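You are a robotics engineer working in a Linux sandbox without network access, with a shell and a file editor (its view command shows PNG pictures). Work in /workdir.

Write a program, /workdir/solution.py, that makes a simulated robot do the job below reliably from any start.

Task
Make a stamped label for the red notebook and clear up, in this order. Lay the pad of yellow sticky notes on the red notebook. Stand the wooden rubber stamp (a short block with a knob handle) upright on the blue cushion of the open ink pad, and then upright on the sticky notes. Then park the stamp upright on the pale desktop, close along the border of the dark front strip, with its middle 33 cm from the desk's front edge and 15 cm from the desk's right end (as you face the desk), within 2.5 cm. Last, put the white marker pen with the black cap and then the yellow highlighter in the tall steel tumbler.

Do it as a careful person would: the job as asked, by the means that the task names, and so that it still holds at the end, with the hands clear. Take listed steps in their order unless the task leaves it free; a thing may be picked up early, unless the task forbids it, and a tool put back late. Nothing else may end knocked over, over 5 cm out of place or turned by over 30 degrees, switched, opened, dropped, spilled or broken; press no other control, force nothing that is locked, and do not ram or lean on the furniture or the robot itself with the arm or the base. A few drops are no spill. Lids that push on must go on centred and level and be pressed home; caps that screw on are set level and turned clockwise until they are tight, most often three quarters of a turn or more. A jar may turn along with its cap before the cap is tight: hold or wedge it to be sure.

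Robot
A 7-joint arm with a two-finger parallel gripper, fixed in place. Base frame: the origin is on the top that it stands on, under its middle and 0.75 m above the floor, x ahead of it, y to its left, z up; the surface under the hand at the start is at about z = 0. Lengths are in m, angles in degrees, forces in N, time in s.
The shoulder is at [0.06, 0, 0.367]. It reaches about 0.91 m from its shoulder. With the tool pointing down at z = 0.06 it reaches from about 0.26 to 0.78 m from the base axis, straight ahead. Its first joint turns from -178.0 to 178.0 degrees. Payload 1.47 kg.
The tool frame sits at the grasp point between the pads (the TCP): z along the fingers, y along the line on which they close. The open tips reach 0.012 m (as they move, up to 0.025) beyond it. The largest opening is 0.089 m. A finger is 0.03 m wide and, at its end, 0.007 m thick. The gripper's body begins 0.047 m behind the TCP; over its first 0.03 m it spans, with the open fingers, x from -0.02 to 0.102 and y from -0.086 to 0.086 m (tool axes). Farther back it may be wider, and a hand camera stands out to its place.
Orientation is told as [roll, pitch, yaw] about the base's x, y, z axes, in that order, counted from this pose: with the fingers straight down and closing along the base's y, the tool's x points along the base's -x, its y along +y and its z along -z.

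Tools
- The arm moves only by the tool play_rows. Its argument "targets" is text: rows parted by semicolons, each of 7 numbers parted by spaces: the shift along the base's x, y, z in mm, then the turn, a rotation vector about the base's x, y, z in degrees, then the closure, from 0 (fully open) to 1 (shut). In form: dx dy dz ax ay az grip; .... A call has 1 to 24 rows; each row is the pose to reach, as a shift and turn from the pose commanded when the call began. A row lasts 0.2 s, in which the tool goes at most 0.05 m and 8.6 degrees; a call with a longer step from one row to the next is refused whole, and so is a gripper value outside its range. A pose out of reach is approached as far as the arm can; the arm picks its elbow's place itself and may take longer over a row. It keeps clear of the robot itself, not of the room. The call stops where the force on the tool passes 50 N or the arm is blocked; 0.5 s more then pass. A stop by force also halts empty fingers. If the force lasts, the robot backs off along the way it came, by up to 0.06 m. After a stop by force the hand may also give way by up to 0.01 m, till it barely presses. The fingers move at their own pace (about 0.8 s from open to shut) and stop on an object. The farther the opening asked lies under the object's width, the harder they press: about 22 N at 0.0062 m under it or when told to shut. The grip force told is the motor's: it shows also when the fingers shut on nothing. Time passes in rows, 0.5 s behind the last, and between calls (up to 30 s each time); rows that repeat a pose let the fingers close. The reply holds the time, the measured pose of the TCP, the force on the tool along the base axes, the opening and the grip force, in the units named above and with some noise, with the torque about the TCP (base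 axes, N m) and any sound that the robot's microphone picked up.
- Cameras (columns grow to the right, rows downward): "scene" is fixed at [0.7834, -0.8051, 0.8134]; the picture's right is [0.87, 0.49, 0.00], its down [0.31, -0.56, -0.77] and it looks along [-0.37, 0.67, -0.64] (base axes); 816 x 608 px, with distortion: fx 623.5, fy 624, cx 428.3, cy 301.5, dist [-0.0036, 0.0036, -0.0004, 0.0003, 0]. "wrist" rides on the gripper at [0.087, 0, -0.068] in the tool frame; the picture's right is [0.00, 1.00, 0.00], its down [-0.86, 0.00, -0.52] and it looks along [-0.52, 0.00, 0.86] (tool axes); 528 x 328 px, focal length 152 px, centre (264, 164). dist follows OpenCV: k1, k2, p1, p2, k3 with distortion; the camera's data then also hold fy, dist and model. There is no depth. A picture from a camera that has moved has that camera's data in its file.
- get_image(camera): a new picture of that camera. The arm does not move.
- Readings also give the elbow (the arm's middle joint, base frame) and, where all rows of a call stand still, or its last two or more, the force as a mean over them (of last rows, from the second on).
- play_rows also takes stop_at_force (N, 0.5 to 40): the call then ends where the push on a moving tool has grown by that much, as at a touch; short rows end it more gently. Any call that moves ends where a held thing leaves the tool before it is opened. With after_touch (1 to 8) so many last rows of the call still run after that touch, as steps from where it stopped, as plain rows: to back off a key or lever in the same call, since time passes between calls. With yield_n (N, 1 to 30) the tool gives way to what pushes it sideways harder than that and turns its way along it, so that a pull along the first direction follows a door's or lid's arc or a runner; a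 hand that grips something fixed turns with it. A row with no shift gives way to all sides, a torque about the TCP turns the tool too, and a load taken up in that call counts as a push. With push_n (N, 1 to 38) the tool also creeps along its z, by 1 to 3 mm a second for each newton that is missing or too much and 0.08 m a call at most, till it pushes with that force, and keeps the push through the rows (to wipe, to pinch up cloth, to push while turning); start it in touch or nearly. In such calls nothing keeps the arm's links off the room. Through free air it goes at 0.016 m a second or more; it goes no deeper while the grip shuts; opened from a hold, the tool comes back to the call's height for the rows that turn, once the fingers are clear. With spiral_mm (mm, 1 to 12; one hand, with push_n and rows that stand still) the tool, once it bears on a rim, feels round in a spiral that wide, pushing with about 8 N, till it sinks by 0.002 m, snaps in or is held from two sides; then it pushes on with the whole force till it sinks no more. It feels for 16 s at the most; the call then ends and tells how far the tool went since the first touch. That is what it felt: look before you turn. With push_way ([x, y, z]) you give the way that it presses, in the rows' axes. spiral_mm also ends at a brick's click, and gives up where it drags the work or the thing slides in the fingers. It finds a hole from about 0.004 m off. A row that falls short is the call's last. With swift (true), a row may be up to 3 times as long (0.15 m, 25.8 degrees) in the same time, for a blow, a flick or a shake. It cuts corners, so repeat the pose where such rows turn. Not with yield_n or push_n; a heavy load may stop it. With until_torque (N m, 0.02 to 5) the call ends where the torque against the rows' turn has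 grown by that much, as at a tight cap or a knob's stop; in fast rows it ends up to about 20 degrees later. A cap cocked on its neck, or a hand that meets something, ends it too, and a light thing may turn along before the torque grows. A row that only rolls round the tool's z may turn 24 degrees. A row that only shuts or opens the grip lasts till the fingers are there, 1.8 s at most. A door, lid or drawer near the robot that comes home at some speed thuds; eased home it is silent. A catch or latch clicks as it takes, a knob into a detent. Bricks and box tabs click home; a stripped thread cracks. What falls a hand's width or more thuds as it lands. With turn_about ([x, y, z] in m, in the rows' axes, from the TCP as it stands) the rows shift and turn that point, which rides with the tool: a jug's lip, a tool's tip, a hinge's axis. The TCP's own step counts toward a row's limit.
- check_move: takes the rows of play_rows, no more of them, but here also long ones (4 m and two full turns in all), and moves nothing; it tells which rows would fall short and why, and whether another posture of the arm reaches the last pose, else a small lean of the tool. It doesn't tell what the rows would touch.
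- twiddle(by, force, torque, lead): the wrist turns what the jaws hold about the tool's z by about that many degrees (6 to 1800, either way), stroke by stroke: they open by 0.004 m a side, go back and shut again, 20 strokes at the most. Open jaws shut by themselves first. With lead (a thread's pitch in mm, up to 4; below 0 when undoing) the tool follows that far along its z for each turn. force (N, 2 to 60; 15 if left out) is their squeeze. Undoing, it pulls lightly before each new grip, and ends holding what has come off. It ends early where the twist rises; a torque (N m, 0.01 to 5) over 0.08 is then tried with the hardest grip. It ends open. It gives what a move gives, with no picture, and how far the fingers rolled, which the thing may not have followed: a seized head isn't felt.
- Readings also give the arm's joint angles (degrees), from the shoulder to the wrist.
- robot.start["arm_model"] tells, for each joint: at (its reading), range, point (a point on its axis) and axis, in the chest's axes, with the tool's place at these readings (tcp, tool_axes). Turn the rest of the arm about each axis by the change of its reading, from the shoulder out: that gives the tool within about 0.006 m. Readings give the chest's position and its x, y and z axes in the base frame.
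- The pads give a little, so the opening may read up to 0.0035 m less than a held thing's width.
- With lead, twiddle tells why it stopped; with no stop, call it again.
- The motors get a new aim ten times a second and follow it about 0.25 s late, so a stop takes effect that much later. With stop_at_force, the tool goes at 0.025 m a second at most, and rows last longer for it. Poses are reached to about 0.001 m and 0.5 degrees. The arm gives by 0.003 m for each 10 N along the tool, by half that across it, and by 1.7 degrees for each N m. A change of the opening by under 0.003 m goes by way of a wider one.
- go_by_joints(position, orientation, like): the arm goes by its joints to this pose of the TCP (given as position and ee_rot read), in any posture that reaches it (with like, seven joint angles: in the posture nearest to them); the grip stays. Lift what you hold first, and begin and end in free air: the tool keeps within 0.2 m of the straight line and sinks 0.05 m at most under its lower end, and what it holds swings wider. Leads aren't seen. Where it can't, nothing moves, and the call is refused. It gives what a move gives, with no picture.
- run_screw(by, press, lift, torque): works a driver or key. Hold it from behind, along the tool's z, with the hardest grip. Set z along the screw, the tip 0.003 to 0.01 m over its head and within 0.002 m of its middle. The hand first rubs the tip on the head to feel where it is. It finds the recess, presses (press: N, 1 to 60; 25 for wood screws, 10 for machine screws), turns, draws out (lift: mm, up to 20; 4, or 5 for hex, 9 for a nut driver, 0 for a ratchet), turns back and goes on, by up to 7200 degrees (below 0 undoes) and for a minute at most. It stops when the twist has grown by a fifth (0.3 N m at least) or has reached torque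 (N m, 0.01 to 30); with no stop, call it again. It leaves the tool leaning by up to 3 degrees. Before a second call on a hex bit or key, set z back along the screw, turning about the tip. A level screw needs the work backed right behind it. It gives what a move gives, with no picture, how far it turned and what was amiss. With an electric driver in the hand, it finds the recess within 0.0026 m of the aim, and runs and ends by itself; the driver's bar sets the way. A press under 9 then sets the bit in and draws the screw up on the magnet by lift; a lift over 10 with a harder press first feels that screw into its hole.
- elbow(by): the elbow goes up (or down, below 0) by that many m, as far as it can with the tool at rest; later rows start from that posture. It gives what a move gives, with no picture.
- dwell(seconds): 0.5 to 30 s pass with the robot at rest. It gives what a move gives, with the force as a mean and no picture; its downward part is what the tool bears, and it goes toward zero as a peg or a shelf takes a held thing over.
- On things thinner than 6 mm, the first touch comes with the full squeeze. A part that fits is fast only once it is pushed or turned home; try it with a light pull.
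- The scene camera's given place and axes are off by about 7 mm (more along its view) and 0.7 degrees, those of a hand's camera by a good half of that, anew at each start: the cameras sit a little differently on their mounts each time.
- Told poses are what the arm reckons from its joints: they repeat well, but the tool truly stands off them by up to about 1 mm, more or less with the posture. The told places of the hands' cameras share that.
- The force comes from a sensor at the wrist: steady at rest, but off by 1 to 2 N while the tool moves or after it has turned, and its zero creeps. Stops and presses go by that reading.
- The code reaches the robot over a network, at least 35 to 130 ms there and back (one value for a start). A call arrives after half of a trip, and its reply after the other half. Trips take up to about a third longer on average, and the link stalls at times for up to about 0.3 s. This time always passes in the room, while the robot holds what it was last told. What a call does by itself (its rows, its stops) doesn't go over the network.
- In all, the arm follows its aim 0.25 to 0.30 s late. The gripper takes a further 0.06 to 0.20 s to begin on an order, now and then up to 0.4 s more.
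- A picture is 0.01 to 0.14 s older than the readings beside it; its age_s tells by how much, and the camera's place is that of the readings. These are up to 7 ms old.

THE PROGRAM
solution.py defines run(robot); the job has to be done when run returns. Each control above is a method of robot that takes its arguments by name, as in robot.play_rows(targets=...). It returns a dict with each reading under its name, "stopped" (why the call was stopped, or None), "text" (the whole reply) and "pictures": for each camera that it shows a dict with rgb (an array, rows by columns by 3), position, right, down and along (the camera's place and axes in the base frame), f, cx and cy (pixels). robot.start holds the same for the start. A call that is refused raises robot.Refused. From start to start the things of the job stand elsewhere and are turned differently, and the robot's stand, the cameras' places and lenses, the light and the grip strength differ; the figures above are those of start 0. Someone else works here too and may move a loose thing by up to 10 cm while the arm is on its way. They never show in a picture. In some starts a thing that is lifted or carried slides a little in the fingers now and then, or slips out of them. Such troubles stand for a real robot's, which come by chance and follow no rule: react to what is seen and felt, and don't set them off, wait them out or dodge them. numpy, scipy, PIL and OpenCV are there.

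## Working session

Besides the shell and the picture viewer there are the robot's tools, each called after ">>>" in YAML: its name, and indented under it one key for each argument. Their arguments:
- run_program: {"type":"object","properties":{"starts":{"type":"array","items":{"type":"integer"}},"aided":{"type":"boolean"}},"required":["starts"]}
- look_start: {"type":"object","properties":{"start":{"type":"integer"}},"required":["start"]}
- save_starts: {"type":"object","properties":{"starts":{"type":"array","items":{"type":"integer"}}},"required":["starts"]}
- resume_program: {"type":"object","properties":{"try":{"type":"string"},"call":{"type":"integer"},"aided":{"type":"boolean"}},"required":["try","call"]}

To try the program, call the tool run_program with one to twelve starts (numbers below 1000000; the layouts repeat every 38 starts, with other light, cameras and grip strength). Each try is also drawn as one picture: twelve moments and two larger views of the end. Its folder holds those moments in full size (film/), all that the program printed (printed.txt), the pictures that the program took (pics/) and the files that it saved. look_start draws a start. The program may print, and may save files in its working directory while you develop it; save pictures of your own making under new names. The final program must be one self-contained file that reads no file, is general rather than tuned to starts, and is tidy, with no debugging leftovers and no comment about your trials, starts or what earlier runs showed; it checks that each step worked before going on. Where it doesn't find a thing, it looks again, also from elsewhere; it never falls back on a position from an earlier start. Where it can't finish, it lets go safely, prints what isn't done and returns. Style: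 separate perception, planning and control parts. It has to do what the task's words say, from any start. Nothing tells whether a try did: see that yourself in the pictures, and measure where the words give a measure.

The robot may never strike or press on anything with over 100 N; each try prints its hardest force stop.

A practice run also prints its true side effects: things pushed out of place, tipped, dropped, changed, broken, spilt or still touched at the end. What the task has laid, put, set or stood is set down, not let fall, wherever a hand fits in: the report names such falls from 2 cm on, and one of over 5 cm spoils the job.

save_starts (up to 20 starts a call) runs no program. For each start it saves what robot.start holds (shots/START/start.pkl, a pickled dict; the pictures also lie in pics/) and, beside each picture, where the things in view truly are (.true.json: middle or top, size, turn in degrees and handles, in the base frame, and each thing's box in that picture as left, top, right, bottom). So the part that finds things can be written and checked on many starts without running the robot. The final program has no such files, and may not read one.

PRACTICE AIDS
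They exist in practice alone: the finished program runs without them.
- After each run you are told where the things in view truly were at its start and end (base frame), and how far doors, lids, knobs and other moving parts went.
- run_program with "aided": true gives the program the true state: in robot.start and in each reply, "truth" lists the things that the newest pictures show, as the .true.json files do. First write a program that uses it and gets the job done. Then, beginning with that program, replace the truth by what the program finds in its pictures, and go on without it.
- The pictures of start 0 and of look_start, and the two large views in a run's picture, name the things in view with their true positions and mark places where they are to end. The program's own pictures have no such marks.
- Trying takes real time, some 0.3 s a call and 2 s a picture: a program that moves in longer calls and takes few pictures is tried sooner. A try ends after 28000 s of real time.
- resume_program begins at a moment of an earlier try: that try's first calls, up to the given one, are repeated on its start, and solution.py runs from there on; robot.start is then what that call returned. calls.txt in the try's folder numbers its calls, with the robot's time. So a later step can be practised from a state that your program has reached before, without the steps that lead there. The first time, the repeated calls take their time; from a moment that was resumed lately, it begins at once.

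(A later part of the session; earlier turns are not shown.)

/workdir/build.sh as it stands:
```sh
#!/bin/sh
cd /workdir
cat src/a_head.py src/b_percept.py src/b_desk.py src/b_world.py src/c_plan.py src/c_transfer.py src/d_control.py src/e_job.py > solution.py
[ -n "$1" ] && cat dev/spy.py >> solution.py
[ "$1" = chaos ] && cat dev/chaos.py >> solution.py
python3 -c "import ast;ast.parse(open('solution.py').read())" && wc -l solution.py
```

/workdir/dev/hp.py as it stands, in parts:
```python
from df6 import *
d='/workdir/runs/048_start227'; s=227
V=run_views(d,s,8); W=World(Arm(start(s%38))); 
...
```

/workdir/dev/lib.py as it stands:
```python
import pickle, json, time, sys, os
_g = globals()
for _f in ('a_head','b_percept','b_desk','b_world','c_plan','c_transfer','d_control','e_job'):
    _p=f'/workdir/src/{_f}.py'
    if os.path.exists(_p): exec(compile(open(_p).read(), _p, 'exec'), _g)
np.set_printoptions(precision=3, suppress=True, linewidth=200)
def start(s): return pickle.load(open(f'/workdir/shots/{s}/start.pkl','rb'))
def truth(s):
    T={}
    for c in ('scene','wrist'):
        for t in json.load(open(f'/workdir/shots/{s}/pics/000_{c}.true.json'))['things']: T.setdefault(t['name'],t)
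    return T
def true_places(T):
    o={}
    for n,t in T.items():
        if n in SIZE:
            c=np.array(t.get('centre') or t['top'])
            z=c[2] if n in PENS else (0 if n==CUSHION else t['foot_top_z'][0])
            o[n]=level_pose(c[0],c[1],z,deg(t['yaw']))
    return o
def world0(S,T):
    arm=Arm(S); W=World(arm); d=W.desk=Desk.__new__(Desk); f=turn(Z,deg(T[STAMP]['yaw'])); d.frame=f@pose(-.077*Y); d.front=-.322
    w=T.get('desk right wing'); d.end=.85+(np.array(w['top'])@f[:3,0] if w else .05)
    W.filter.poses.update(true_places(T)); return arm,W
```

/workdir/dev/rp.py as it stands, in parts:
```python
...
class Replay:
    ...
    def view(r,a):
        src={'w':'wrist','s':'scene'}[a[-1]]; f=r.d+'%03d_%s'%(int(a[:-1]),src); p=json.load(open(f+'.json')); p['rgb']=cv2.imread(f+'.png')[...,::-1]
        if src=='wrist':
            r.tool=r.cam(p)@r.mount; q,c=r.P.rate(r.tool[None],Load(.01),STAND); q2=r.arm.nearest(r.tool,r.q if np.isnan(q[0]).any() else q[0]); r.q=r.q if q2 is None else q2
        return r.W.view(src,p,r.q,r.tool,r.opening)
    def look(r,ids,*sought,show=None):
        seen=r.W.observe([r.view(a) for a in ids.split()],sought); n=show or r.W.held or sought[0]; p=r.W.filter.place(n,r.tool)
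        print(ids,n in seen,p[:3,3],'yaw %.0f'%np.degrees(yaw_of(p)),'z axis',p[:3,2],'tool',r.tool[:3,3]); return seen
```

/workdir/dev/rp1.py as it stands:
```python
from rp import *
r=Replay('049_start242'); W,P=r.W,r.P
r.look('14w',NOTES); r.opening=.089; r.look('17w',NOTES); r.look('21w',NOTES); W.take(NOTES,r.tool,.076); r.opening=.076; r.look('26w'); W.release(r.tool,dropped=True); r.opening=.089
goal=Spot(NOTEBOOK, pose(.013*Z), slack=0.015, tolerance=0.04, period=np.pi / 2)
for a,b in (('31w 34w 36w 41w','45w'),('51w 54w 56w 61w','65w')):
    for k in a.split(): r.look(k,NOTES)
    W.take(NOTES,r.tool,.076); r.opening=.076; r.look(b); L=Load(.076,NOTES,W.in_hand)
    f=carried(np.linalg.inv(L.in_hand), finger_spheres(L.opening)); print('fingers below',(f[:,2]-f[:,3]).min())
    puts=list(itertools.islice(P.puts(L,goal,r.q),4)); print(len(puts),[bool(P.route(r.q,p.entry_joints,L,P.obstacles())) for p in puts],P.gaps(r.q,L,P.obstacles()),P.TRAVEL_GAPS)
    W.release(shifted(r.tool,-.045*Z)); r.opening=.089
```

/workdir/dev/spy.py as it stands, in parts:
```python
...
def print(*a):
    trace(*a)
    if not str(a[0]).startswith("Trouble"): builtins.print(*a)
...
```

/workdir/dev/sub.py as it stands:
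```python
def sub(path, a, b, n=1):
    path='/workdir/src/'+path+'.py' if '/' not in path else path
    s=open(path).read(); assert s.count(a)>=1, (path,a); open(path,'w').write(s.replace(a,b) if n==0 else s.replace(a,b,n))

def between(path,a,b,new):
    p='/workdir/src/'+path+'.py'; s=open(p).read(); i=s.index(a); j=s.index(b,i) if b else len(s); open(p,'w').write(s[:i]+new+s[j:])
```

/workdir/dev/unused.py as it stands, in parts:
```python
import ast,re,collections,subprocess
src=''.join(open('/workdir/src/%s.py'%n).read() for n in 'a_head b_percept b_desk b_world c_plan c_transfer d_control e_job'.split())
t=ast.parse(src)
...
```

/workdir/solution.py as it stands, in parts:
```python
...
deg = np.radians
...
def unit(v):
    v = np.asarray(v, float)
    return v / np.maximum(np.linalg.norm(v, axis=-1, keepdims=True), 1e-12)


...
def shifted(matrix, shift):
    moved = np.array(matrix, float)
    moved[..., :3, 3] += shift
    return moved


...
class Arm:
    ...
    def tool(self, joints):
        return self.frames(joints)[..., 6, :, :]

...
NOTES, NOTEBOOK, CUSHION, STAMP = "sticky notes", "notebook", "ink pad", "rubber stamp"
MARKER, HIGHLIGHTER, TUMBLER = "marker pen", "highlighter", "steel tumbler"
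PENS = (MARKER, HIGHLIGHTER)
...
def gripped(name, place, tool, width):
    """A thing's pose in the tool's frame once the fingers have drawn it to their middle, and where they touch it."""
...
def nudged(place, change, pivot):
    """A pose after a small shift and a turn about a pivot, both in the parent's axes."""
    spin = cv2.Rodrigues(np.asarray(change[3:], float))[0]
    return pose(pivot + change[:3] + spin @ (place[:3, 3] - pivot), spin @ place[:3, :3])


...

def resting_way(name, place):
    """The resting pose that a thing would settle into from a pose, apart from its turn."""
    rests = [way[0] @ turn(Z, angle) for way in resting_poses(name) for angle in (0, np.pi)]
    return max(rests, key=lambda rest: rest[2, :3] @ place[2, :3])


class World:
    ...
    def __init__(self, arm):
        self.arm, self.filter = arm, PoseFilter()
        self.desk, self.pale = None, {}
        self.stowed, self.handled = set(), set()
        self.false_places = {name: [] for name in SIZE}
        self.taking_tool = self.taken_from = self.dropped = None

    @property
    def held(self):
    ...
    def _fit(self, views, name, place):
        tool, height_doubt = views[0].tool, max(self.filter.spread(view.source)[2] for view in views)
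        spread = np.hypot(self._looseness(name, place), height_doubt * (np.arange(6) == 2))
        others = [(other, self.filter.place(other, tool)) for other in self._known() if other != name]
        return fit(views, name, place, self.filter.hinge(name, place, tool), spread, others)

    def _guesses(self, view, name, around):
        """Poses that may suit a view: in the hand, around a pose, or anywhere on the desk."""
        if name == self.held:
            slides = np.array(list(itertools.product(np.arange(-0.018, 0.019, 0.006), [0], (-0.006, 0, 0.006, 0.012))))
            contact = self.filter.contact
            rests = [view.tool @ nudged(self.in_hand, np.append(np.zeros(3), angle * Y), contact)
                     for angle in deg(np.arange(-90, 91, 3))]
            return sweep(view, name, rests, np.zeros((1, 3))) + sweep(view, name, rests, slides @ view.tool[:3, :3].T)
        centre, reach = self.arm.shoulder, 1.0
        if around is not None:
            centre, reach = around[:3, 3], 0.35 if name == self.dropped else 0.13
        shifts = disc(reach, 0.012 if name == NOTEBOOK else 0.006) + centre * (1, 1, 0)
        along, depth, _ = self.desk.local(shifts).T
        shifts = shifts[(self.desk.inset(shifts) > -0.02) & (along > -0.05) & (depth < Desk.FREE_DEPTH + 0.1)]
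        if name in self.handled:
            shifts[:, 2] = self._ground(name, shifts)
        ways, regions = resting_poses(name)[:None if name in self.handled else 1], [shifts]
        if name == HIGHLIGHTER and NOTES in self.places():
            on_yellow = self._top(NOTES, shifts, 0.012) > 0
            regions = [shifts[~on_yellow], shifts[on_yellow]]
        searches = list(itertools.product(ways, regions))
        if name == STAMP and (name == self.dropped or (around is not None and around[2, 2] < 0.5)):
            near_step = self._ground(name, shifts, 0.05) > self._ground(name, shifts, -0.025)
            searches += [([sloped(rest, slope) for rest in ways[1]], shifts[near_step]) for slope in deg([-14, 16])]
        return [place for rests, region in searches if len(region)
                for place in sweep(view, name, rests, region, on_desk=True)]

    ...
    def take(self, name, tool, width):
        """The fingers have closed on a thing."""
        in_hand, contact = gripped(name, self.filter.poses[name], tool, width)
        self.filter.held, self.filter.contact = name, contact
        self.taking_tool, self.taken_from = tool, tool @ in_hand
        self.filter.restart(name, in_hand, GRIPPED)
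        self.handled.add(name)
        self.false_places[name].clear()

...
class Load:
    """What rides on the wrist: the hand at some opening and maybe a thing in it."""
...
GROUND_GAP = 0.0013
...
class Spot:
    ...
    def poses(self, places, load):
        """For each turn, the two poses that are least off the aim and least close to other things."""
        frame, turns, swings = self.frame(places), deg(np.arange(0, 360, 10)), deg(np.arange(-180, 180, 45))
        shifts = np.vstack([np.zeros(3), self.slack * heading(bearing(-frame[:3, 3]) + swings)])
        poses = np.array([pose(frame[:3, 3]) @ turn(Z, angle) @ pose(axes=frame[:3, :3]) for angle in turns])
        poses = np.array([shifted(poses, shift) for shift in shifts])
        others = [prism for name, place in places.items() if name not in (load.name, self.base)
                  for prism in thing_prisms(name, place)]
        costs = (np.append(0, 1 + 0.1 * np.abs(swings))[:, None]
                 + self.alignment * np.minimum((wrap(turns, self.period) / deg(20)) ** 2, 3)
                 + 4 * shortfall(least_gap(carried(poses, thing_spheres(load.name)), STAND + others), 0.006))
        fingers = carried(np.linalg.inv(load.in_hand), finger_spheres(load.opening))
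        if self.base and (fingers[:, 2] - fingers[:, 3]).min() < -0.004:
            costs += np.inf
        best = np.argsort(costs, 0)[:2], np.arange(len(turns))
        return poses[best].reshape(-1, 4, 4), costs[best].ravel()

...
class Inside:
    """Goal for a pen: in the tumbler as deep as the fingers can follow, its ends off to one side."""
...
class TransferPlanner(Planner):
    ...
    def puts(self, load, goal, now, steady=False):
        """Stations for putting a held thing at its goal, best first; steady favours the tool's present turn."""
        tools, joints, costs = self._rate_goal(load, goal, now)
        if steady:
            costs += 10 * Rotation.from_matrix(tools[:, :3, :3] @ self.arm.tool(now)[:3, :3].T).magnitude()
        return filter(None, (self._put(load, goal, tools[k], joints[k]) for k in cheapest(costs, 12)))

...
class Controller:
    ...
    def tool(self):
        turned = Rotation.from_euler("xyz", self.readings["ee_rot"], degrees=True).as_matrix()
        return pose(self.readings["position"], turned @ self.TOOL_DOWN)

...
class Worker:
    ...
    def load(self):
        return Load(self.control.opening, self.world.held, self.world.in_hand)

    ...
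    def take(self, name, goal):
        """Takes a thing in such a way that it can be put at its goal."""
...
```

```bash
cd /workdir; cp solution.py old/solution_049.py; mkdir -p old/src_v8; cp src/* old/src_v8/; cd dev; export OMP_NUM_THREADS=1 OPENBLAS_NUM_THREADS=1; cat > ed1.py <<'E'
from sub import *
sub('b_world','''def resting_way(name, place):''','''def jammed_holds(lying, squared, contact):
    """Poses in the hand, from squared to as it lay, in which a pen that is gripped askew may end up."""
    skew, axis = np.clip(np.arcsin(lying[1, 0]), deg(-15), deg(15)), unit(np.cross(squared[:3, 0], Y))
    parts = np.linspace(0, 1, 4) if abs(skew) > deg(8) else []
    return [nudged(squared, np.append(np.zeros(3), part * skew * axis), contact) for part in parts]


def resting_way(name, place):''')
sub('b_world','''        self.taking_tool = self.taken_from = self.dropped = None
''','''        self.taking_tool = self.taken_from = self.dropped = None
        self.other_holds = []
''')
sub('b_world','''            rests = [view.tool @ nudged(self.in_hand, np.append(np.zeros(3), angle * Y), contact)
                     for angle in deg(np.arange(-90, 91, 3))]
''','''            rests = [view.tool @ nudged(hold, np.append(np.zeros(3), angle * Y), contact)
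                     for hold in [self.in_hand] + self.other_holds for angle in deg(np.arange(-90, 91, 3))]
''')
sub('b_world','''        in_hand, contact = gripped(name, self.filter.poses[name], tool, width)
''','''        place = self.filter.poses[name]
        in_hand, contact = gripped(name, place, tool, width)
        self.other_holds = jammed_holds(np.linalg.inv(tool) @ place, in_hand, contact) if name in PENS else []
''')
sub('c_transfer','''        if self.base and (fingers[:, 2] - fingers[:, 3]).min() < -0.004:
            costs += np.inf
''','''        overhang = (fingers[:, 3] - fingers[:, 2]).max()
        if load.name == NOTES and overhang < 0.016:
            poses = shifted(poses, max(overhang + GROUND_GAP, 0) * Z)
        elif self.base and overhang > 0.004:
            costs += np.inf
''')
sub('c_transfer','''        """For each turn, the two poses that are least off the aim and least close to other things."""
''','''        """For each turn, the two poses that are least off the aim and least close to other things.

        Where the fingers reach below the sticky notes, they go down only till they touch; other things might tip.
        """
''')
E
python3 ed1.py; python3 rp1.py | grep -A1 fingers; cat > rp2.py <<'E'
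from rp import *
for run,pre,post in (('048_start227','154w 157w 161w',['165w','168w 169s','171w 172s']),('049_start265','156w 159w 163w',['167w','170w 171s','173w 174s','177w 178s'])):
    r=Replay(run); W,P=r.W,r.P; r.opening=.042; W.stowed.add(MARKER)
    for k in pre.split(): r.look(k,HIGHLIGHTER)
    W.take(HIGHLIGHTER,r.tool,.017); r.opening=.02; print(len(W.other_holds))
    for k in post:
        t=time.time(); r.look(k,TUMBLER if ' ' in k else HIGHLIGHTER); ih=W.in_hand; print('    skew %.1f tilt %.1f'%tuple(np.degrees(np.arcsin(ih[1:3,0]))),ih[:3,3],'%.1fs'%(time.time()-t),
          'q',[round(W._fit([r.view(a)],HIGHLIGHTER,r.tool@ih).quality,2) for a in k.split()])
    L=Load(.02,HIGHLIGHTER,W.in_hand); print(len(list(P.puts(L,Inside(.122,deg(130),.018,.017),r.q))))
E
python3 rp2.py
```

```text
fingers below -0.007008091107264965
4 [True, True, True, True] [0.045 0.046 0.045 0.092] [0.03  0.02  0.02  0.015]
--
fingers below -0.005694008059972812
4 [True, True, True, True] [0.045 0.046 0.045 0.092] [0.03  0.02  0.02  0.015]
154w True [ 0.182 -0.021  0.009] yaw -95 z axis [0.002 0.014 1.   ] tool [ 0.23  -0.027  0.128]
157w True [ 0.181 -0.021  0.009] yaw -95 z axis [0.002 0.015 1.   ] tool [0.218 0.073 0.083]
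161w True [ 0.181 -0.021  0.01 ] yaw -95 z axis [0.002 0.016 1.   ] tool [0.192 0.028 0.036]
4
165w True [0.229 0.067 0.029] yaw -96 z axis [-0.002  0.01   1.   ] tool [0.243 0.115 0.056]
    skew -12.9 tilt 41.0 [ 0.016 -0.009  0.054] 0.9s q [np.float64(0.89)]
168w 169s True [ 0.551 -0.057  0.254] yaw -165 z axis [ 0.006  0.998 -0.061] tool [ 0.553 -0.026  0.3  ]
    skew -12.7 tilt 41.3 [ 0.015 -0.009  0.054] 1.6s q [np.float64(0.94), np.float64(0.93)]
171w 172s True [ 0.551 -0.058  0.254] yaw -165 z axis [ 0.008  0.998 -0.062] tool [ 0.553 -0.026  0.301]
    skew -12.6 tilt 41.4 [ 0.015 -0.009  0.054] 1.8s q [np.float64(0.95), np.float64(0.97)]
11
156w True [ 0.183 -0.02   0.009] yaw -96 z axis [0.001 0.013 1.   ] tool [ 0.227 -0.029  0.127]
159w True [ 0.183 -0.021  0.009] yaw -95 z axis [0.001 0.014 1.   ] tool [0.218 0.067 0.084]
163w True [ 0.182 -0.02   0.009] yaw -95 z axis [0.001 0.015 1.   ] tool [0.193 0.024 0.037]
4
167w True [0.232 0.066 0.028] yaw -95 z axis [-0.016  0.004  1.   ] tool [0.244 0.11  0.056]
    skew -14.3 tilt 40.9 [ 0.012 -0.009  0.051] 1.3s q [np.float64(0.9)]
170w 171s True [ 0.549 -0.051  0.254] yaw 152 z axis [ 0.72   0.69  -0.079] tool [ 0.573 -0.031  0.297]
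    skew -14.1 tilt 42.0 [ 0.012 -0.01   0.051] 2.5s q [np.float64(0.74), np.float64(0.8)]
173w 174s True [ 0.549 -0.05   0.253] yaw 155 z axis [ 0.721  0.687 -0.093] tool [ 0.573 -0.031  0.297]
    skew -14.1 tilt 42.7 [ 0.013 -0.01   0.051] 2.4s q [np.float64(0.76), np.float64(0.82)]
177w 178s True [ 0.364 -0.026  0.057] yaw -110 z axis [0.002 0.009 1.   ] tool [0.385 0.011 0.084]
    skew -9.2 tilt 38.4 [ 0.014 -0.006  0.048] 2.4s q [np.float64(0.77), np.float64(0.92)]
11
```

```bash
cd /workdir; ./build.sh; python3 dev/unused.py; md5sum solution.py; awk 'length>120' solution.py | wc -l; python3 -c "import solution"; cd dev; cat > /tmp/ends.txt <<'E'
237 0.77 0.008 0.623 -0.322 0.443 0.112
238 0.689 0.093 0.475 -0.152 0.452 0.098
239 0.727 0.06 0.42 -0.32 0.233 0.078
240 0.641 0.075 0.455 -0.159 0.321 0.138
241 0.815 0.041 0.504 -0.143 0.546 0.077
242 0.621 -0.045 0.486 -0.26 0.637 0.127
243 0.8 0.035 0.567 -0.195 0.505 -0.013
244 0.835 0.081 0.488 -0.153 0.593 0.073
245 0.641 0.002 0.456 -0.239 0.457 0.064
246 0.61 0.061 0.343 -0.343 0.34 0.117
260 0.642 0.109 0.477 -0.19 0.453 0.093
265 0.635 0.114 0.371 -0.285 0.558 -0.05
E
python3 ver.py 049 237 265
```

```text
2458 solution.py
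def run
local approaches {'place'}
local approaches {'place'}
941389e46f27f186ff13ab3ff8100341  solution.py
0
```

>>> run_program:
  starts: [247,248,249,250,251,252,253,254,255,256,298,303]

```text
start 247: the program ran to its end; ended at 325 s after 184 calls; force stops 0; side effects: none; picture: runs/050_start247/film.png
truly, at the start (base frame, m): sticky notes middle [0.791, -0.31, 0.005], turned 10.0 degrees; notebook middle [0.58, -0.285, 0.007], turned -57.0 degrees; rubber stamp middle [0.67, 0.06, 0.039], turned 0.0 degrees; ink pad top [0.81, 0.102, 0.014], turned -95.0 degrees; desk right wing top [0.2, 0.02, 0.0], turned 0.0 degrees; marker pen middle [0.424, 0.113, 0.009], turned -116.0 degrees; steel tumbler middle [0.361, -0.056, 0.08], turned -174.0 degrees; highlighter middle [0.224, -0.008, 0.009], turned 23.0 degrees
truly, at the end (base frame, m): sticky notes middle [0.583, -0.288, 0.018], turned 42.0 degrees; notebook middle [0.58, -0.285, 0.007], turned -57.0 degrees; rubber stamp middle [0.9, -0.059, 0.039], turned 0.0 degrees; ink pad top [0.81, 0.103, 0.014], turned -95.0 degrees; desk right wing top [0.2, 0.02, 0.0], turned 0.0 degrees; marker pen middle [0.353, -0.06, 0.072], turned 15.0 degrees; steel tumbler middle [0.361, -0.056, 0.08], turned -174.0 degrees; highlighter middle [0.356, -0.038, 0.065], turned 66.0 degrees
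truly, parts that move: disc write button slides from 0 (shut) to 2 (open) mm: -0 at the start, -0 to -0 on the way, -0 at the end; left charger spring contact slides from 0 (shut) to 4 (open) mm: -0 at the start, -0 to -0 on the way, -0 at the end; right charger spring contact slides from 0 (shut) to 4 (open) mm: -0 at the start, -0 to -0 on the way, -0 at the end; disc writer lid turns from 0 (shut) to 100 (open) degrees: -0 at the start, -0 to -0 on the way, -0 at the end; black disc case lid turns from 0 (shut) to 170 (open) degrees: -0 at the start, -0 to -0 on the way, -0 at the end; white disc case lid turns from 0 (shut) to 170 (open) degrees: -0 at the start, -0 to -0 on the way, -0 at the end
Trouble: the marker pen slipped out of the fingers.

start 248: the program ran to its end; ended at 341 s after 203 calls; force stops 0; side effects: none; picture: runs/050_start248/film.png
truly, at the start (base frame, m): sticky notes middle [0.816, -0.144, 0.005], turned -108.0 degrees; notebook middle [0.433, -0.191, 0.007], turned -177.0 degrees; rubber stamp middle [0.669, -0.051, 0.039], turned 0.0 degrees; ink pad top [0.662, 0.048, 0.014], turned 19.0 degrees; desk right wing top [0.1, 0.02, 0.0], turned 0.0 degrees; marker pen middle [0.383, 0.123, 0.009], turned 119.0 degrees; steel tumbler middle [0.503, 0.05, 0.08], turned -119.0 degrees; highlighter middle [0.281, -0.285, 0.009], turned -73.0 degrees; disc write button middle [0.244, 0.2, 0.032], slid to -0.0 (shut 0.0, open 0.002)
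truly, at the end (base frame, m): sticky notes middle [0.432, -0.19, 0.018], turned 3.0 degrees; notebook middle [0.433, -0.191, 0.007], turned -177.0 degrees; rubber stamp middle [0.803, -0.056, 0.039], turned -2.0 degrees; ink pad top [0.663, 0.048, 0.014], turned 20.0 degrees; desk right wing top [0.1, 0.02, 0.0], turned 0.0 degrees; marker pen middle [0.506, 0.051, 0.072], turned -53.0 degrees; steel tumbler middle [0.503, 0.05, 0.08], turned -119.0 degrees; highlighter middle [0.489, 0.063, 0.065], turned 170.0 degrees
truly, parts that move: disc write button slides from 0 (shut) to 2 (open) mm: -0 at the start, -0 to -0 on the way, -0 at the end; right charger spring contact slides from 0 (shut) to 4 (open) mm: -0 at the start, -0 to -0 on the way, -0 at the end; white disc case lid turns from 0 (shut) to 170 (open) degrees: -0 at the start, -0 to -0 on the way, -0 at the end; black disc case lid turns from 0 (shut) to 170 (open) degrees: -0 at the start, -0 to -0 on the way, -0 at the end; left charger spring contact slides from 0 (shut) to 4 (open) mm: -0 at the start, -0 to -0 on the way, -0 at the end; disc writer lid turns from 0 (shut) to 100 (open) degrees: -0 at the start, -0 to -0 on the way, -0 at the end
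Trouble: the sticky notes slipped out of the fingers.
Trouble: the rubber stamp didn't touch down at the expected height.
Trouble: the rubber stamp didn't touch down at the expected height.

start 249: the program ran to its end; ended at 291 s after 165 calls; force stops 0; side effects: none; picture: runs/050_start249/film.png
truly, at the start (base frame, m): sticky notes middle [0.827, -0.091, 0.005], turned 174.0 degrees; notebook middle [0.424, -0.242, 0.007], turned 168.0 degrees; rubber stamp middle [0.643, -0.184, 0.039], turned 0.0 degrees; ink pad top [0.63, 0.088, 0.014], turned -71.0 degrees; marker pen middle [0.253, 0.068, 0.009], turned 113.0 degrees; steel tumbler middle [0.471, 0.026, 0.08], turned -100.0 degrees; highlighter middle [0.23, -0.179, 0.009], turned 4.0 degrees
truly, at the end (base frame, m): sticky notes middle [0.422, -0.242, 0.018], turned -102.0 degrees; notebook middle [0.424, -0.242, 0.007], turned 168.0 degrees; rubber stamp middle [0.75, -0.059, 0.039], turned -180.0 degrees; ink pad top [0.63, 0.088, 0.014], turned -71.0 degrees; steel tumbler middle [0.471, 0.026, 0.08], turned -100.0 degrees
truly, parts that move: black disc case lid turns from 0 (shut) to 170 (open) degrees: -0 at the start, -0 to -0 on the way, -0 at the end; right charger spring contact slides from 0 (shut) to 4 (open) mm: -0 at the start, -0 to -0 on the way, -0 at the end; white disc case lid turns from 0 (shut) to 170 (open) degrees: -0 at the start, -0 to -0 on the way, -0 at the end; left charger spring contact slides from 0 (shut) to 4 (open) mm: -0 at the start, -0 to -0 on the way, -0 at the end; disc write button slides from 0 (shut) to 2 (open) mm: -0 at the start, -0 to -0 on the way, -0 at the end; disc writer lid turns from 0 (shut) to 100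 (open) degrees: -0 at the start, -0 to -0 on the way, -0 at the end
Trouble: the sticky notes slipped out of the fingers.

start 250: the program ran to its end; ended at 715 s after 515 calls; force stops 0; side effects: none; picture: runs/050_start250/film.png
truly, at the start (base frame, m): sticky notes middle [0.309, -0.752, 0.005], turned 24.0 degrees; notebook middle [0.156, -0.392, 0.007], turned -13.0 degrees; rubber stamp middle [0.359, -0.288, 0.039], turned -45.0 degrees; ink pad top [0.476, -0.412, 0.014], turned -109.0 degrees; marker pen middle [0.124, -0.081, 0.009], turned 48.0 degrees; steel tumbler middle [0.24, -0.17, 0.08], turned -42.0 degrees; highlighter middle [-0.168, -0.331, 0.009], turned -83.0 degrees
truly, at the end (base frame, m): sticky notes middle [0.158, -0.393, 0.018], turned 57.0 degrees; notebook middle [0.156, -0.392, 0.007], turned -13.0 degrees; rubber stamp middle [0.454, -0.538, 0.039], turned -45.0 degrees; ink pad top [0.476, -0.412, 0.014], turned -109.0 degrees; marker pen middle [0.124, -0.081, 0.009], turned 48.0 degrees; steel tumbler middle [0.24, -0.17, 0.08], turned -42.0 degrees; highlighter middle [0.243, -0.174, 0.065], turned 136.0 degrees
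truly, parts that move: black disc case lid turns from 0 (shut) to 170 (open) degrees: -0 at the start, -0 to -0 on the way, -0 at the end; disc write button slides from 0 (shut) to 2 (open) mm: -0 at the start, -0 to -0 on the way, -0 at the end; right charger spring contact slides from 0 (shut) to 4 (open) mm: -0 at the start, -0 to -0 on the way, -0 at the end; white disc case lid turns from 0 (shut) to 170 (open) degrees: -0 at the start, -0 to -0 on the way, -0 at the end; disc writer lid turns from 0 (shut) to 100 (open) degrees: -0 at the start, -0 to -0 on the way, -0 at the end; copy button slides from 0 (shut) to 2 (open) mm: -0 at the start, -0 to -0 on the way, -0 at the end; left charger spring contact slides from 0 (shut) to 4 (open) mm: -0 at the start, -0 to -0 on the way, -0 at the end
Trouble: can't find the highlighter.
Trouble: can't find the highlighter.
Trouble: can't find the highlighter.
Trouble: can't find the highlighter.
Trouble: can't find the highlighter.
Trouble: can't find the highlighter.
Trouble: can't find the highlighter.
Trouble: can't find the highlighter.
Trouble: can't find the highlighter.
Trouble: can't find the highlighter.
Not done: put the highlighter in the tumbler.

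start 251: the program ran to its end; ended at 288 s after 170 calls; force stops 0; side effects: none; picture: runs/050_start251/film.png
truly, at the start (base frame, m): sticky notes middle [0.776, -0.353, 0.005], turned 158.0 degrees; notebook middle [0.335, -0.194, 0.007], turned -86.0 degrees; rubber stamp middle [0.622, -0.347, 0.039], turned 0.0 degrees; ink pad top [0.736, 0.109, 0.014], turned -121.0 degrees; desk right wing top [0.1, 0.02, 0.0], turned 0.0 degrees; marker pen middle [0.532, -0.008, 0.009], turned -103.0 degrees; steel tumbler middle [0.309, 0.12, 0.08], turned 93.0 degrees; highlighter middle [0.239, -0.01, 0.009], turned 126.0 degrees
truly, at the end (base frame, m): sticky notes middle [0.336, -0.197, 0.018], turned 94.0 degrees; notebook middle [0.335, -0.194, 0.007], turned -86.0 degrees; rubber stamp middle [0.805, -0.059, 0.039], turned -178.0 degrees; ink pad top [0.736, 0.109, 0.014], turned -121.0 degrees; desk right wing top [0.1, 0.02, 0.0], turned 0.0 degrees; steel tumbler middle [0.309, 0.12, 0.08], turned 93.0 degrees
truly, parts that move: right charger spring contact slides from 0 (shut) to 4 (open) mm: -0 at the start, -0 to -0 on the way, -0 at the end; disc write button slides from 0 (shut) to 2 (open) mm: -0 at the start, -0 to -0 on the way, -0 at the end; black disc case lid turns from 0 (shut) to 170 (open) degrees: -0 at the start, -0 to -0 on the way, -0 at the end; white disc case lid turns from 0 (shut) to 170 (open) degrees: -0 at the start, -0 to -0 on the way, -0 at the end; disc writer lid turns from 0 (shut) to 100 (open) degrees: -0 at the start, -0 to -0 on the way, -0 at the end; left charger spring contact slides from 0 (shut) to 4 (open) mm: -0 at the start, -0 to -0 on the way, -0 at the end
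Trouble: the marker pen slipped out of the fingers.

start 252: the program ran to its end; ended at 281 s after 164 calls; force stops 0; side effects: none; picture: runs/050_start252/film.png
truly, at the start (base frame, m): sticky notes middle [0.872, -0.21, 0.005], turned -56.0 degrees; notebook middle [0.487, -0.297, 0.007], turned -164.0 degrees; rubber stamp middle [0.719, -0.16, 0.039], turned 0.0 degrees; ink pad top [0.7, 0.053, 0.014], turned 7.0 degrees; desk right wing top [0.1, 0.02, 0.0], turned 0.0 degrees; marker pen middle [0.352, -0.018, 0.009], turned 161.0 degrees; steel tumbler middle [0.287, 0.093, 0.08], turned 162.0 degrees; highlighter middle [0.126, -0.282, 0.009], turned 6.0 degrees
truly, at the end (base frame, m): sticky notes middle [0.484, -0.299, 0.018], turned -5.0 degrees; notebook middle [0.487, -0.297, 0.007], turned -164.0 degrees; rubber stamp middle [0.8, -0.06, 0.039], turned 180.0 degrees; ink pad top [0.699, 0.053, 0.014], turned 7.0 degrees; desk right wing top [0.1, 0.02, 0.0], turned 0.0 degrees; marker pen middle [0.289, 0.09, 0.072], turned 176.0 degrees; steel tumbler middle [0.287, 0.093, 0.08], turned 162.0 degrees
truly, parts that move: right charger spring contact slides from 0 (shut) to 4 (open) mm: -0 at the start, -0 to -0 on the way, -0 at the end; disc write button slides from 0 (shut) to 2 (open) mm: -0 at the start, -0 to -0 on the way, -0 at the end; black disc case lid turns from 0 (shut) to 170 (open) degrees: -0 at the start, -0 to -0 on the way, -0 at the end; white disc case lid turns from 0 (shut) to 170 (open) degrees: -0 at the start, -0 to -0 on the way, -0 at the end; disc writer lid turns from 0 (shut) to 100 (open) degrees: -0 at the start, -0 to -0 on the way, -0 at the end; left charger spring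 contact slides from 0 (shut) to 4 (open) mm: -0 at the start, -0 to -0 on the way, -0 at the end

start 253: the program ran to its end; ended at 298 s after 178 calls; force stops 0; side effects: none; picture: runs/050_start253/film.png
truly, at the start (base frame, m): sticky notes middle [0.668, -0.287, 0.005], turned 66.0 degrees; notebook middle [0.463, -0.218, 0.007], turned 163.0 degrees; rubber stamp middle [0.664, -0.12, 0.039], turned 0.0 degrees; ink pad top [0.591, 0.06, 0.014], turned -74.0 degrees; marker pen middle [0.367, -0.039, 0.009], turned -3.0 degrees; steel tumbler middle [0.35, 0.074, 0.08], turned -105.0 degrees; highlighter middle [0.263, 0.063, 0.009], turned 75.0 degrees
truly, at the end (base frame, m): sticky notes middle [0.464, -0.216, 0.018], turned 72.0 degrees; notebook middle [0.463, -0.218, 0.007], turned 163.0 degrees; rubber stamp middle [0.802, -0.061, 0.039], turned -1.0 degrees; ink pad top [0.592, 0.06, 0.014], turned -74.0 degrees; desk right wing top [0.1, 0.02, 0.0], turned 0.0 degrees; marker pen middle [0.355, 0.075, 0.072], turned -146.0 degrees; steel tumbler middle [0.35, 0.074, 0.08], turned -105.0 degrees; highlighter middle [0.336, 0.083, 0.065], turned -1.0 degrees
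truly, parts that move: disc write button slides from 0 (shut) to 2 (open) mm: -0 at the start, -0 to -0 on the way, -0 at the end; black disc case lid turns from 0 (shut) to 170 (open) degrees: -0 at the start, -0 to -0 on the way, -0 at the end; right charger spring contact slides from 0 (shut) to 4 (open) mm: -0 at the start, -0 to -0 on the way, -0 at the end; white disc case lid turns from 0 (shut) to 170 (open) degrees: -0 at the start, -0 to -0 on the way, -0 at the end; disc writer lid turns from 0 (shut) to 100 (open) degrees: -0 at the start, -0 to -0 on the way, -0 at the end; left charger spring contact slides from 0 (shut) to 4 (open) mm: -0 at the start, -0 to -0 on the way, -0 at the end

start 254: the program ran to its end; ended at 269 s after 158 calls; force stops 0; side effects: none; picture: runs/050_start254/film.png
truly, at the start (base frame, m): sticky notes middle [0.798, -0.339, 0.005], turned 167.0 degrees; notebook middle [0.485, -0.121, 0.007], turned 94.0 degrees; rubber stamp middle [0.825, -0.076, 0.039], turned 0.0 degrees; ink pad top [0.632, 0.04, 0.014], turned 29.0 degrees; desk right wing top [0.1, 0.02, 0.0], turned 0.0 degrees; marker pen middle [0.216, -0.081, 0.009], turned 25.0 degrees; steel tumbler middle [0.308, 0.066, 0.08], turned -117.0 degrees; highlighter middle [0.286, -0.26, 0.009], turned 8.0 degrees
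truly, at the end (base frame, m): sticky notes middle [0.486, -0.12, 0.018], turned -96.0 degrees; notebook middle [0.485, -0.121, 0.007], turned 94.0 degrees; rubber stamp middle [0.802, -0.059, 0.039], turned 0.0 degrees; ink pad top [0.633, 0.041, 0.014], turned 29.0 degrees; desk right wing top [0.1, 0.02, 0.0], turned 0.0 degrees; marker pen middle [0.318, 0.072, 0.072], turned 23.0 degrees; steel tumbler middle [0.308, 0.066, 0.08], turned -117.0 degrees; highlighter middle [0.293, 0.077, 0.065], turned 136.0 degrees
truly, parts that move: disc write button slides from 0 (shut) to 2 (open) mm: -0 at the start, -0 to -0 on the way, -0 at the end; black disc case lid turns from 0 (shut) to 170 (open) degrees: -0 at the start, -0 to -0 on the way, -0 at the end; right charger spring contact slides from 0 (shut) to 4 (open) mm: -0 at the start, -0 to -0 on the way, -0 at the end; white disc case lid turns from 0 (shut) to 170 (open) degrees: -0 at the start, -0 to -0 on the way, -0 at the end; disc writer lid turns from 0 (shut) to 100 (open) degrees: -0 at the start, -0 to -0 on the way, -0 at the end; left charger spring contact slides from 0 (shut) to 4 (open) mm: -0 at the start, -0 to -0 on the way, -0 at the end

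start 255: the program ran to its end; ended at 270 s after 154 calls; force stops 0; side effects: none; picture: runs/050_start255/film.png
truly, at the start (base frame, m): sticky notes middle [0.783, -0.298, 0.005], turned -32.0 degrees; notebook middle [0.533, -0.301, 0.007], turned 134.0 degrees; rubber stamp middle [0.629, 0.007, 0.039], turned 0.0 degrees; ink pad top [0.825, 0.042, 0.014], turned 81.0 degrees; desk right wing top [0.1, 0.02, 0.0], turned 0.0 degrees; marker pen middle [0.182, 0.042, 0.009], turned 139.0 degrees; steel tumbler middle [0.394, 0.039, 0.08], turned -80.0 degrees; highlighter middle [0.491, -0.077, 0.009], turned 150.0 degrees
truly, at the end (base frame, m): sticky notes middle [0.531, -0.298, 0.018], turned -137.0 degrees; notebook middle [0.533, -0.301, 0.007], turned 134.0 degrees; rubber stamp middle [0.801, -0.058, 0.039], turned 180.0 degrees; ink pad top [0.825, 0.042, 0.014], turned 82.0 degrees; desk right wing top [0.1, 0.02, 0.0], turned 0.0 degrees; marker pen middle [0.399, 0.039, 0.072], turned 174.0 degrees; steel tumbler middle [0.394, 0.039, 0.08], turned -80.0 degrees; highlighter middle [0.381, 0.05, 0.065], turned 157.0 degrees
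truly, parts that move: disc write button slides from 0 (shut) to 2 (open) mm: -0 at the start, -0 to -0 on the way, -0 at the end; black disc case lid turns from 0 (shut) to 170 (open) degrees: -0 at the start, -0 to -0 on the way, -0 at the end; right charger spring contact slides from 0 (shut) to 4 (open) mm: -0 at the start, -0 to -0 on the way, -0 at the end; white disc case lid turns from 0 (shut) to 170 (open) degrees: -0 at the start, -0 to -0 on the way, -0 at the end; disc writer lid turns from 0 (shut) to 100 (open) degrees: -0 at the start, -0 to -0 on the way, -0 at the end; left charger spring contact slides from 0 (shut) to 4 (open) mm: -0 at the start, -0 to -0 on the way, -0 at the end; copy button slides from 0 (shut) to 2 (open) mm: -0 at the start, -0 to -0 on the way, -0 at the end

start 256: the program ran to its end; ended at 292 s after 177 calls; force stops 0; side effects: none; picture: runs/050_start256/film.png
truly, at the start (base frame, m): sticky notes middle [0.767, 0.44, 0.005], turned 4.0 degrees; notebook middle [0.511, 0.138, 0.007], turned -122.0 degrees; rubber stamp middle [0.743, 0.324, 0.039], turned 45.0 degrees; ink pad top [0.442, 0.491, 0.014], turned 113.0 degrees; marker pen middle [0.261, 0.354, 0.009], turned -141.0 degrees; steel tumbler middle [0.315, 0.223, 0.08], turned 171.0 degrees; highlighter middle [0.346, -0.074, 0.009], turned 132.0 degrees
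truly, at the end (base frame, m): sticky notes middle [0.51, 0.136, 0.018], turned -102.0 degrees; notebook middle [0.511, 0.138, 0.007], turned -122.0 degrees; rubber stamp middle [0.611, 0.526, 0.039], turned -135.0 degrees; ink pad top [0.442, 0.491, 0.014], turned 113.0 degrees; desk right wing top [0.057, 0.085, 0.0], turned 45.0 degrees; marker pen middle [0.316, 0.222, 0.072], turned -124.0 degrees; steel tumbler middle [0.315, 0.223, 0.08], turned 171.0 degrees
truly, parts that move: disc write button slides from 0 (shut) to 2 (open) mm: -0 at the start, -0 to -0 on the way, -0 at the end; right charger spring contact slides from 0 (shut) to 4 (open) mm: -0 at the start, -0 to -0 on the way, -0 at the end; left charger spring contact slides from 0 (shut) to 4 (open) mm: -0 at the start, -0 to -0 on the way, -0 at the end; white disc case lid turns from 0 (shut) to 170 (open) degrees: -0 at the start, -0 to -0 on the way, -0 at the end; black disc case lid turns from 0 (shut) to 170 (open) degrees: -0 at the start, -0 to -0 on the way, -0 at the end; disc writer lid turns from 0 (shut) to 100 (open) degrees: -0 at the start, -0 to -0 on the way, -0 at the end
Trouble: the highlighter slipped out of the fingers.

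start 298: the program ran to its end; ended at 273 s after 164 calls; force stops 0; side effects: none; picture: runs/050_start298/film.png
truly, at the start (base frame, m): sticky notes middle [0.779, -0.204, 0.005], turned 105.0 degrees; notebook middle [0.474, -0.189, 0.007], turned -2.0 degrees; rubber stamp middle [0.648, -0.281, 0.039], turned 0.0 degrees; ink pad top [0.643, 0.109, 0.014], turned 134.0 degrees; marker pen middle [0.219, 0.036, 0.009], turned -30.0 degrees; steel tumbler middle [0.453, 0.093, 0.08], turned 152.0 degrees; highlighter middle [0.336, -0.35, 0.009], turned 100.0 degrees
truly, at the end (base frame, m): sticky notes middle [0.477, -0.19, 0.018], turned 168.0 degrees; notebook middle [0.474, -0.189, 0.007], turned -2.0 degrees; rubber stamp middle [0.749, -0.059, 0.039], turned -179.0 degrees; ink pad top [0.643, 0.109, 0.014], turned 134.0 degrees; marker pen middle [0.463, 0.099, 0.071], turned 36.0 degrees; steel tumbler middle [0.453, 0.093, 0.08], turned 152.0 degrees; highlighter middle [0.439, 0.103, 0.065], turned 135.0 degrees
truly, parts that move: black disc case lid turns from 0 (shut) to 170 (open) degrees: -0 at the start, -0 to -0 on the way, -0 at the end; right charger spring contact slides from 0 (shut) to 4 (open) mm: -0 at the start, -0 to -0 on the way, -0 at the end; white disc case lid turns from 0 (shut) to 170 (open) degrees: -0 at the start, -0 to -0 on the way, -0 at the end; disc write button slides from 0 (shut) to 2 (open) mm: -0 at the start, -0 to -0 on the way, -0 at the end; disc writer lid turns from 0 (shut) to 100 (open) degrees: -0 at the start, -0 to -0 on the way, -0 at the end; left charger spring contact slides from 0 (shut) to 4 (open) mm: -0 at the start, -0 to -0 on the way, -0 at the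 end

start 303: the program ran to its end; ended at 273 s after 161 calls; force stops 0; side effects: none; picture: runs/050_start303/film.png
truly, at the start (base frame, m): sticky notes middle [0.799, -0.343, 0.005], turned -113.0 degrees; notebook middle [0.372, -0.288, 0.007], turned 139.0 degrees; rubber stamp middle [0.608, -0.193, 0.039], turned 0.0 degrees; ink pad top [0.635, 0.114, 0.014], turned 101.0 degrees; marker pen middle [0.379, -0.068, 0.009], turned 179.0 degrees; steel tumbler middle [0.558, -0.05, 0.08], turned -20.0 degrees; highlighter middle [0.183, -0.019, 0.009], turned -96.0 degrees
truly, at the end (base frame, m): sticky notes middle [0.371, -0.287, 0.018], turned -151.0 degrees; notebook middle [0.372, -0.288, 0.007], turned 139.0 degrees; rubber stamp middle [0.698, -0.058, 0.039], turned 2.0 degrees; ink pad top [0.635, 0.114, 0.014], turned 101.0 degrees; marker pen middle [0.556, -0.049, 0.072], turned 86.0 degrees; steel tumbler middle [0.558, -0.05, 0.08], turned -20.0 degrees; highlighter middle [0.547, -0.034, 0.065], turned 34.0 degrees
truly, parts that move: black disc case lid turns from 0 (shut) to 170 (open) degrees: -0 at the start, -0 to -0 on the way, -0 at the end; right charger spring contact slides from 0 (shut) to 4 (open) mm: -0 at the start, -0 to -0 on the way, -0 at the end; white disc case lid turns from 0 (shut) to 170 (open) degrees: -0 at the start, -0 to -0 on the way, -0 at the end; disc write button slides from 0 (shut) to 2 (open) mm: -0 at the start, -0 to -0 on the way, -0 at the end; left charger spring contact slides from 0 (shut) to 4 (open) mm: -0 at the start, -0 to -0 on the way, -0 at the end; disc writer lid turns from 0 (shut) to 100 (open) degrees: -0 at the start, -0 to -0 on the way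, -0 at the end
```

```bash
cd /workdir; ls; cp solution.py old/solution_050.py; cp -r src old/src_v9; cat runs/050_start250/printed.txt | head -60; ls runs/050_start250/pics | head -80
```

```text
build.sh
dev
old
pics
runs
shots
solution.py
src
start0
tr.sh
Trouble: can't find the highlighter.
Trouble: can't find the highlighter.
Trouble: can't find the highlighter.
Trouble: can't find the highlighter.
Trouble: can't find the highlighter.
Trouble: can't find the highlighter.
Trouble: can't find the highlighter.
Trouble: can't find the highlighter.
Trouble: can't find the highlighter.
Trouble: can't find the highlighter.
Not done: put the highlighter in the tumbler.
000_scene.json
000_scene.png
000_wrist.json
000_wrist.png
004_wrist.json
004_wrist.png
005_scene.json
005_scene.png
007_wrist.json
007_wrist.png
008_scene.json
008_scene.png
010_wrist.json
010_wrist.png
011_scene.json
011_scene.png
014_wrist.json
014_wrist.png
017_wrist.json
017_wrist.png
021_wrist.json
021_wrist.png
026_wrist.json
026_wrist.png
030_wrist.json
030_wrist.png
031_scene.json
031_scene.png
038_wrist.json
038_wrist.png
041_wrist.json
041_wrist.png
045_wrist.json
045_wrist.png
048_wrist.json
048_wrist.png
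053_wrist.json
053_wrist.png
056_wrist.json
056_wrist.png
057_scene.json
057_scene.png
064_wrist.json
064_wrist.png
067_wrist.json
067_wrist.png
071_wrist.json
071_wrist.png
074_wrist.json
074_wrist.png
079_wrist.json
079_wrist.png
081_wrist.json
081_wrist.png
082_scene.json
082_scene.png
089_wrist.json
089_wrist.png
092_wrist.json
092_wrist.png
095_wrist.json
095_wrist.png
099_wrist.json
099_wrist.png
103_wrist.json
103_wrist.png
105_wrist.json
105_wrist.png
106_scene.json
106_scene.png
113_wrist.json
113_wrist.png
116_wrist.json
116_wrist.png
119_wrist.json
119_wrist.png
120_scene.json
120_scene.png
122_wrist.json
122_wrist.png
```

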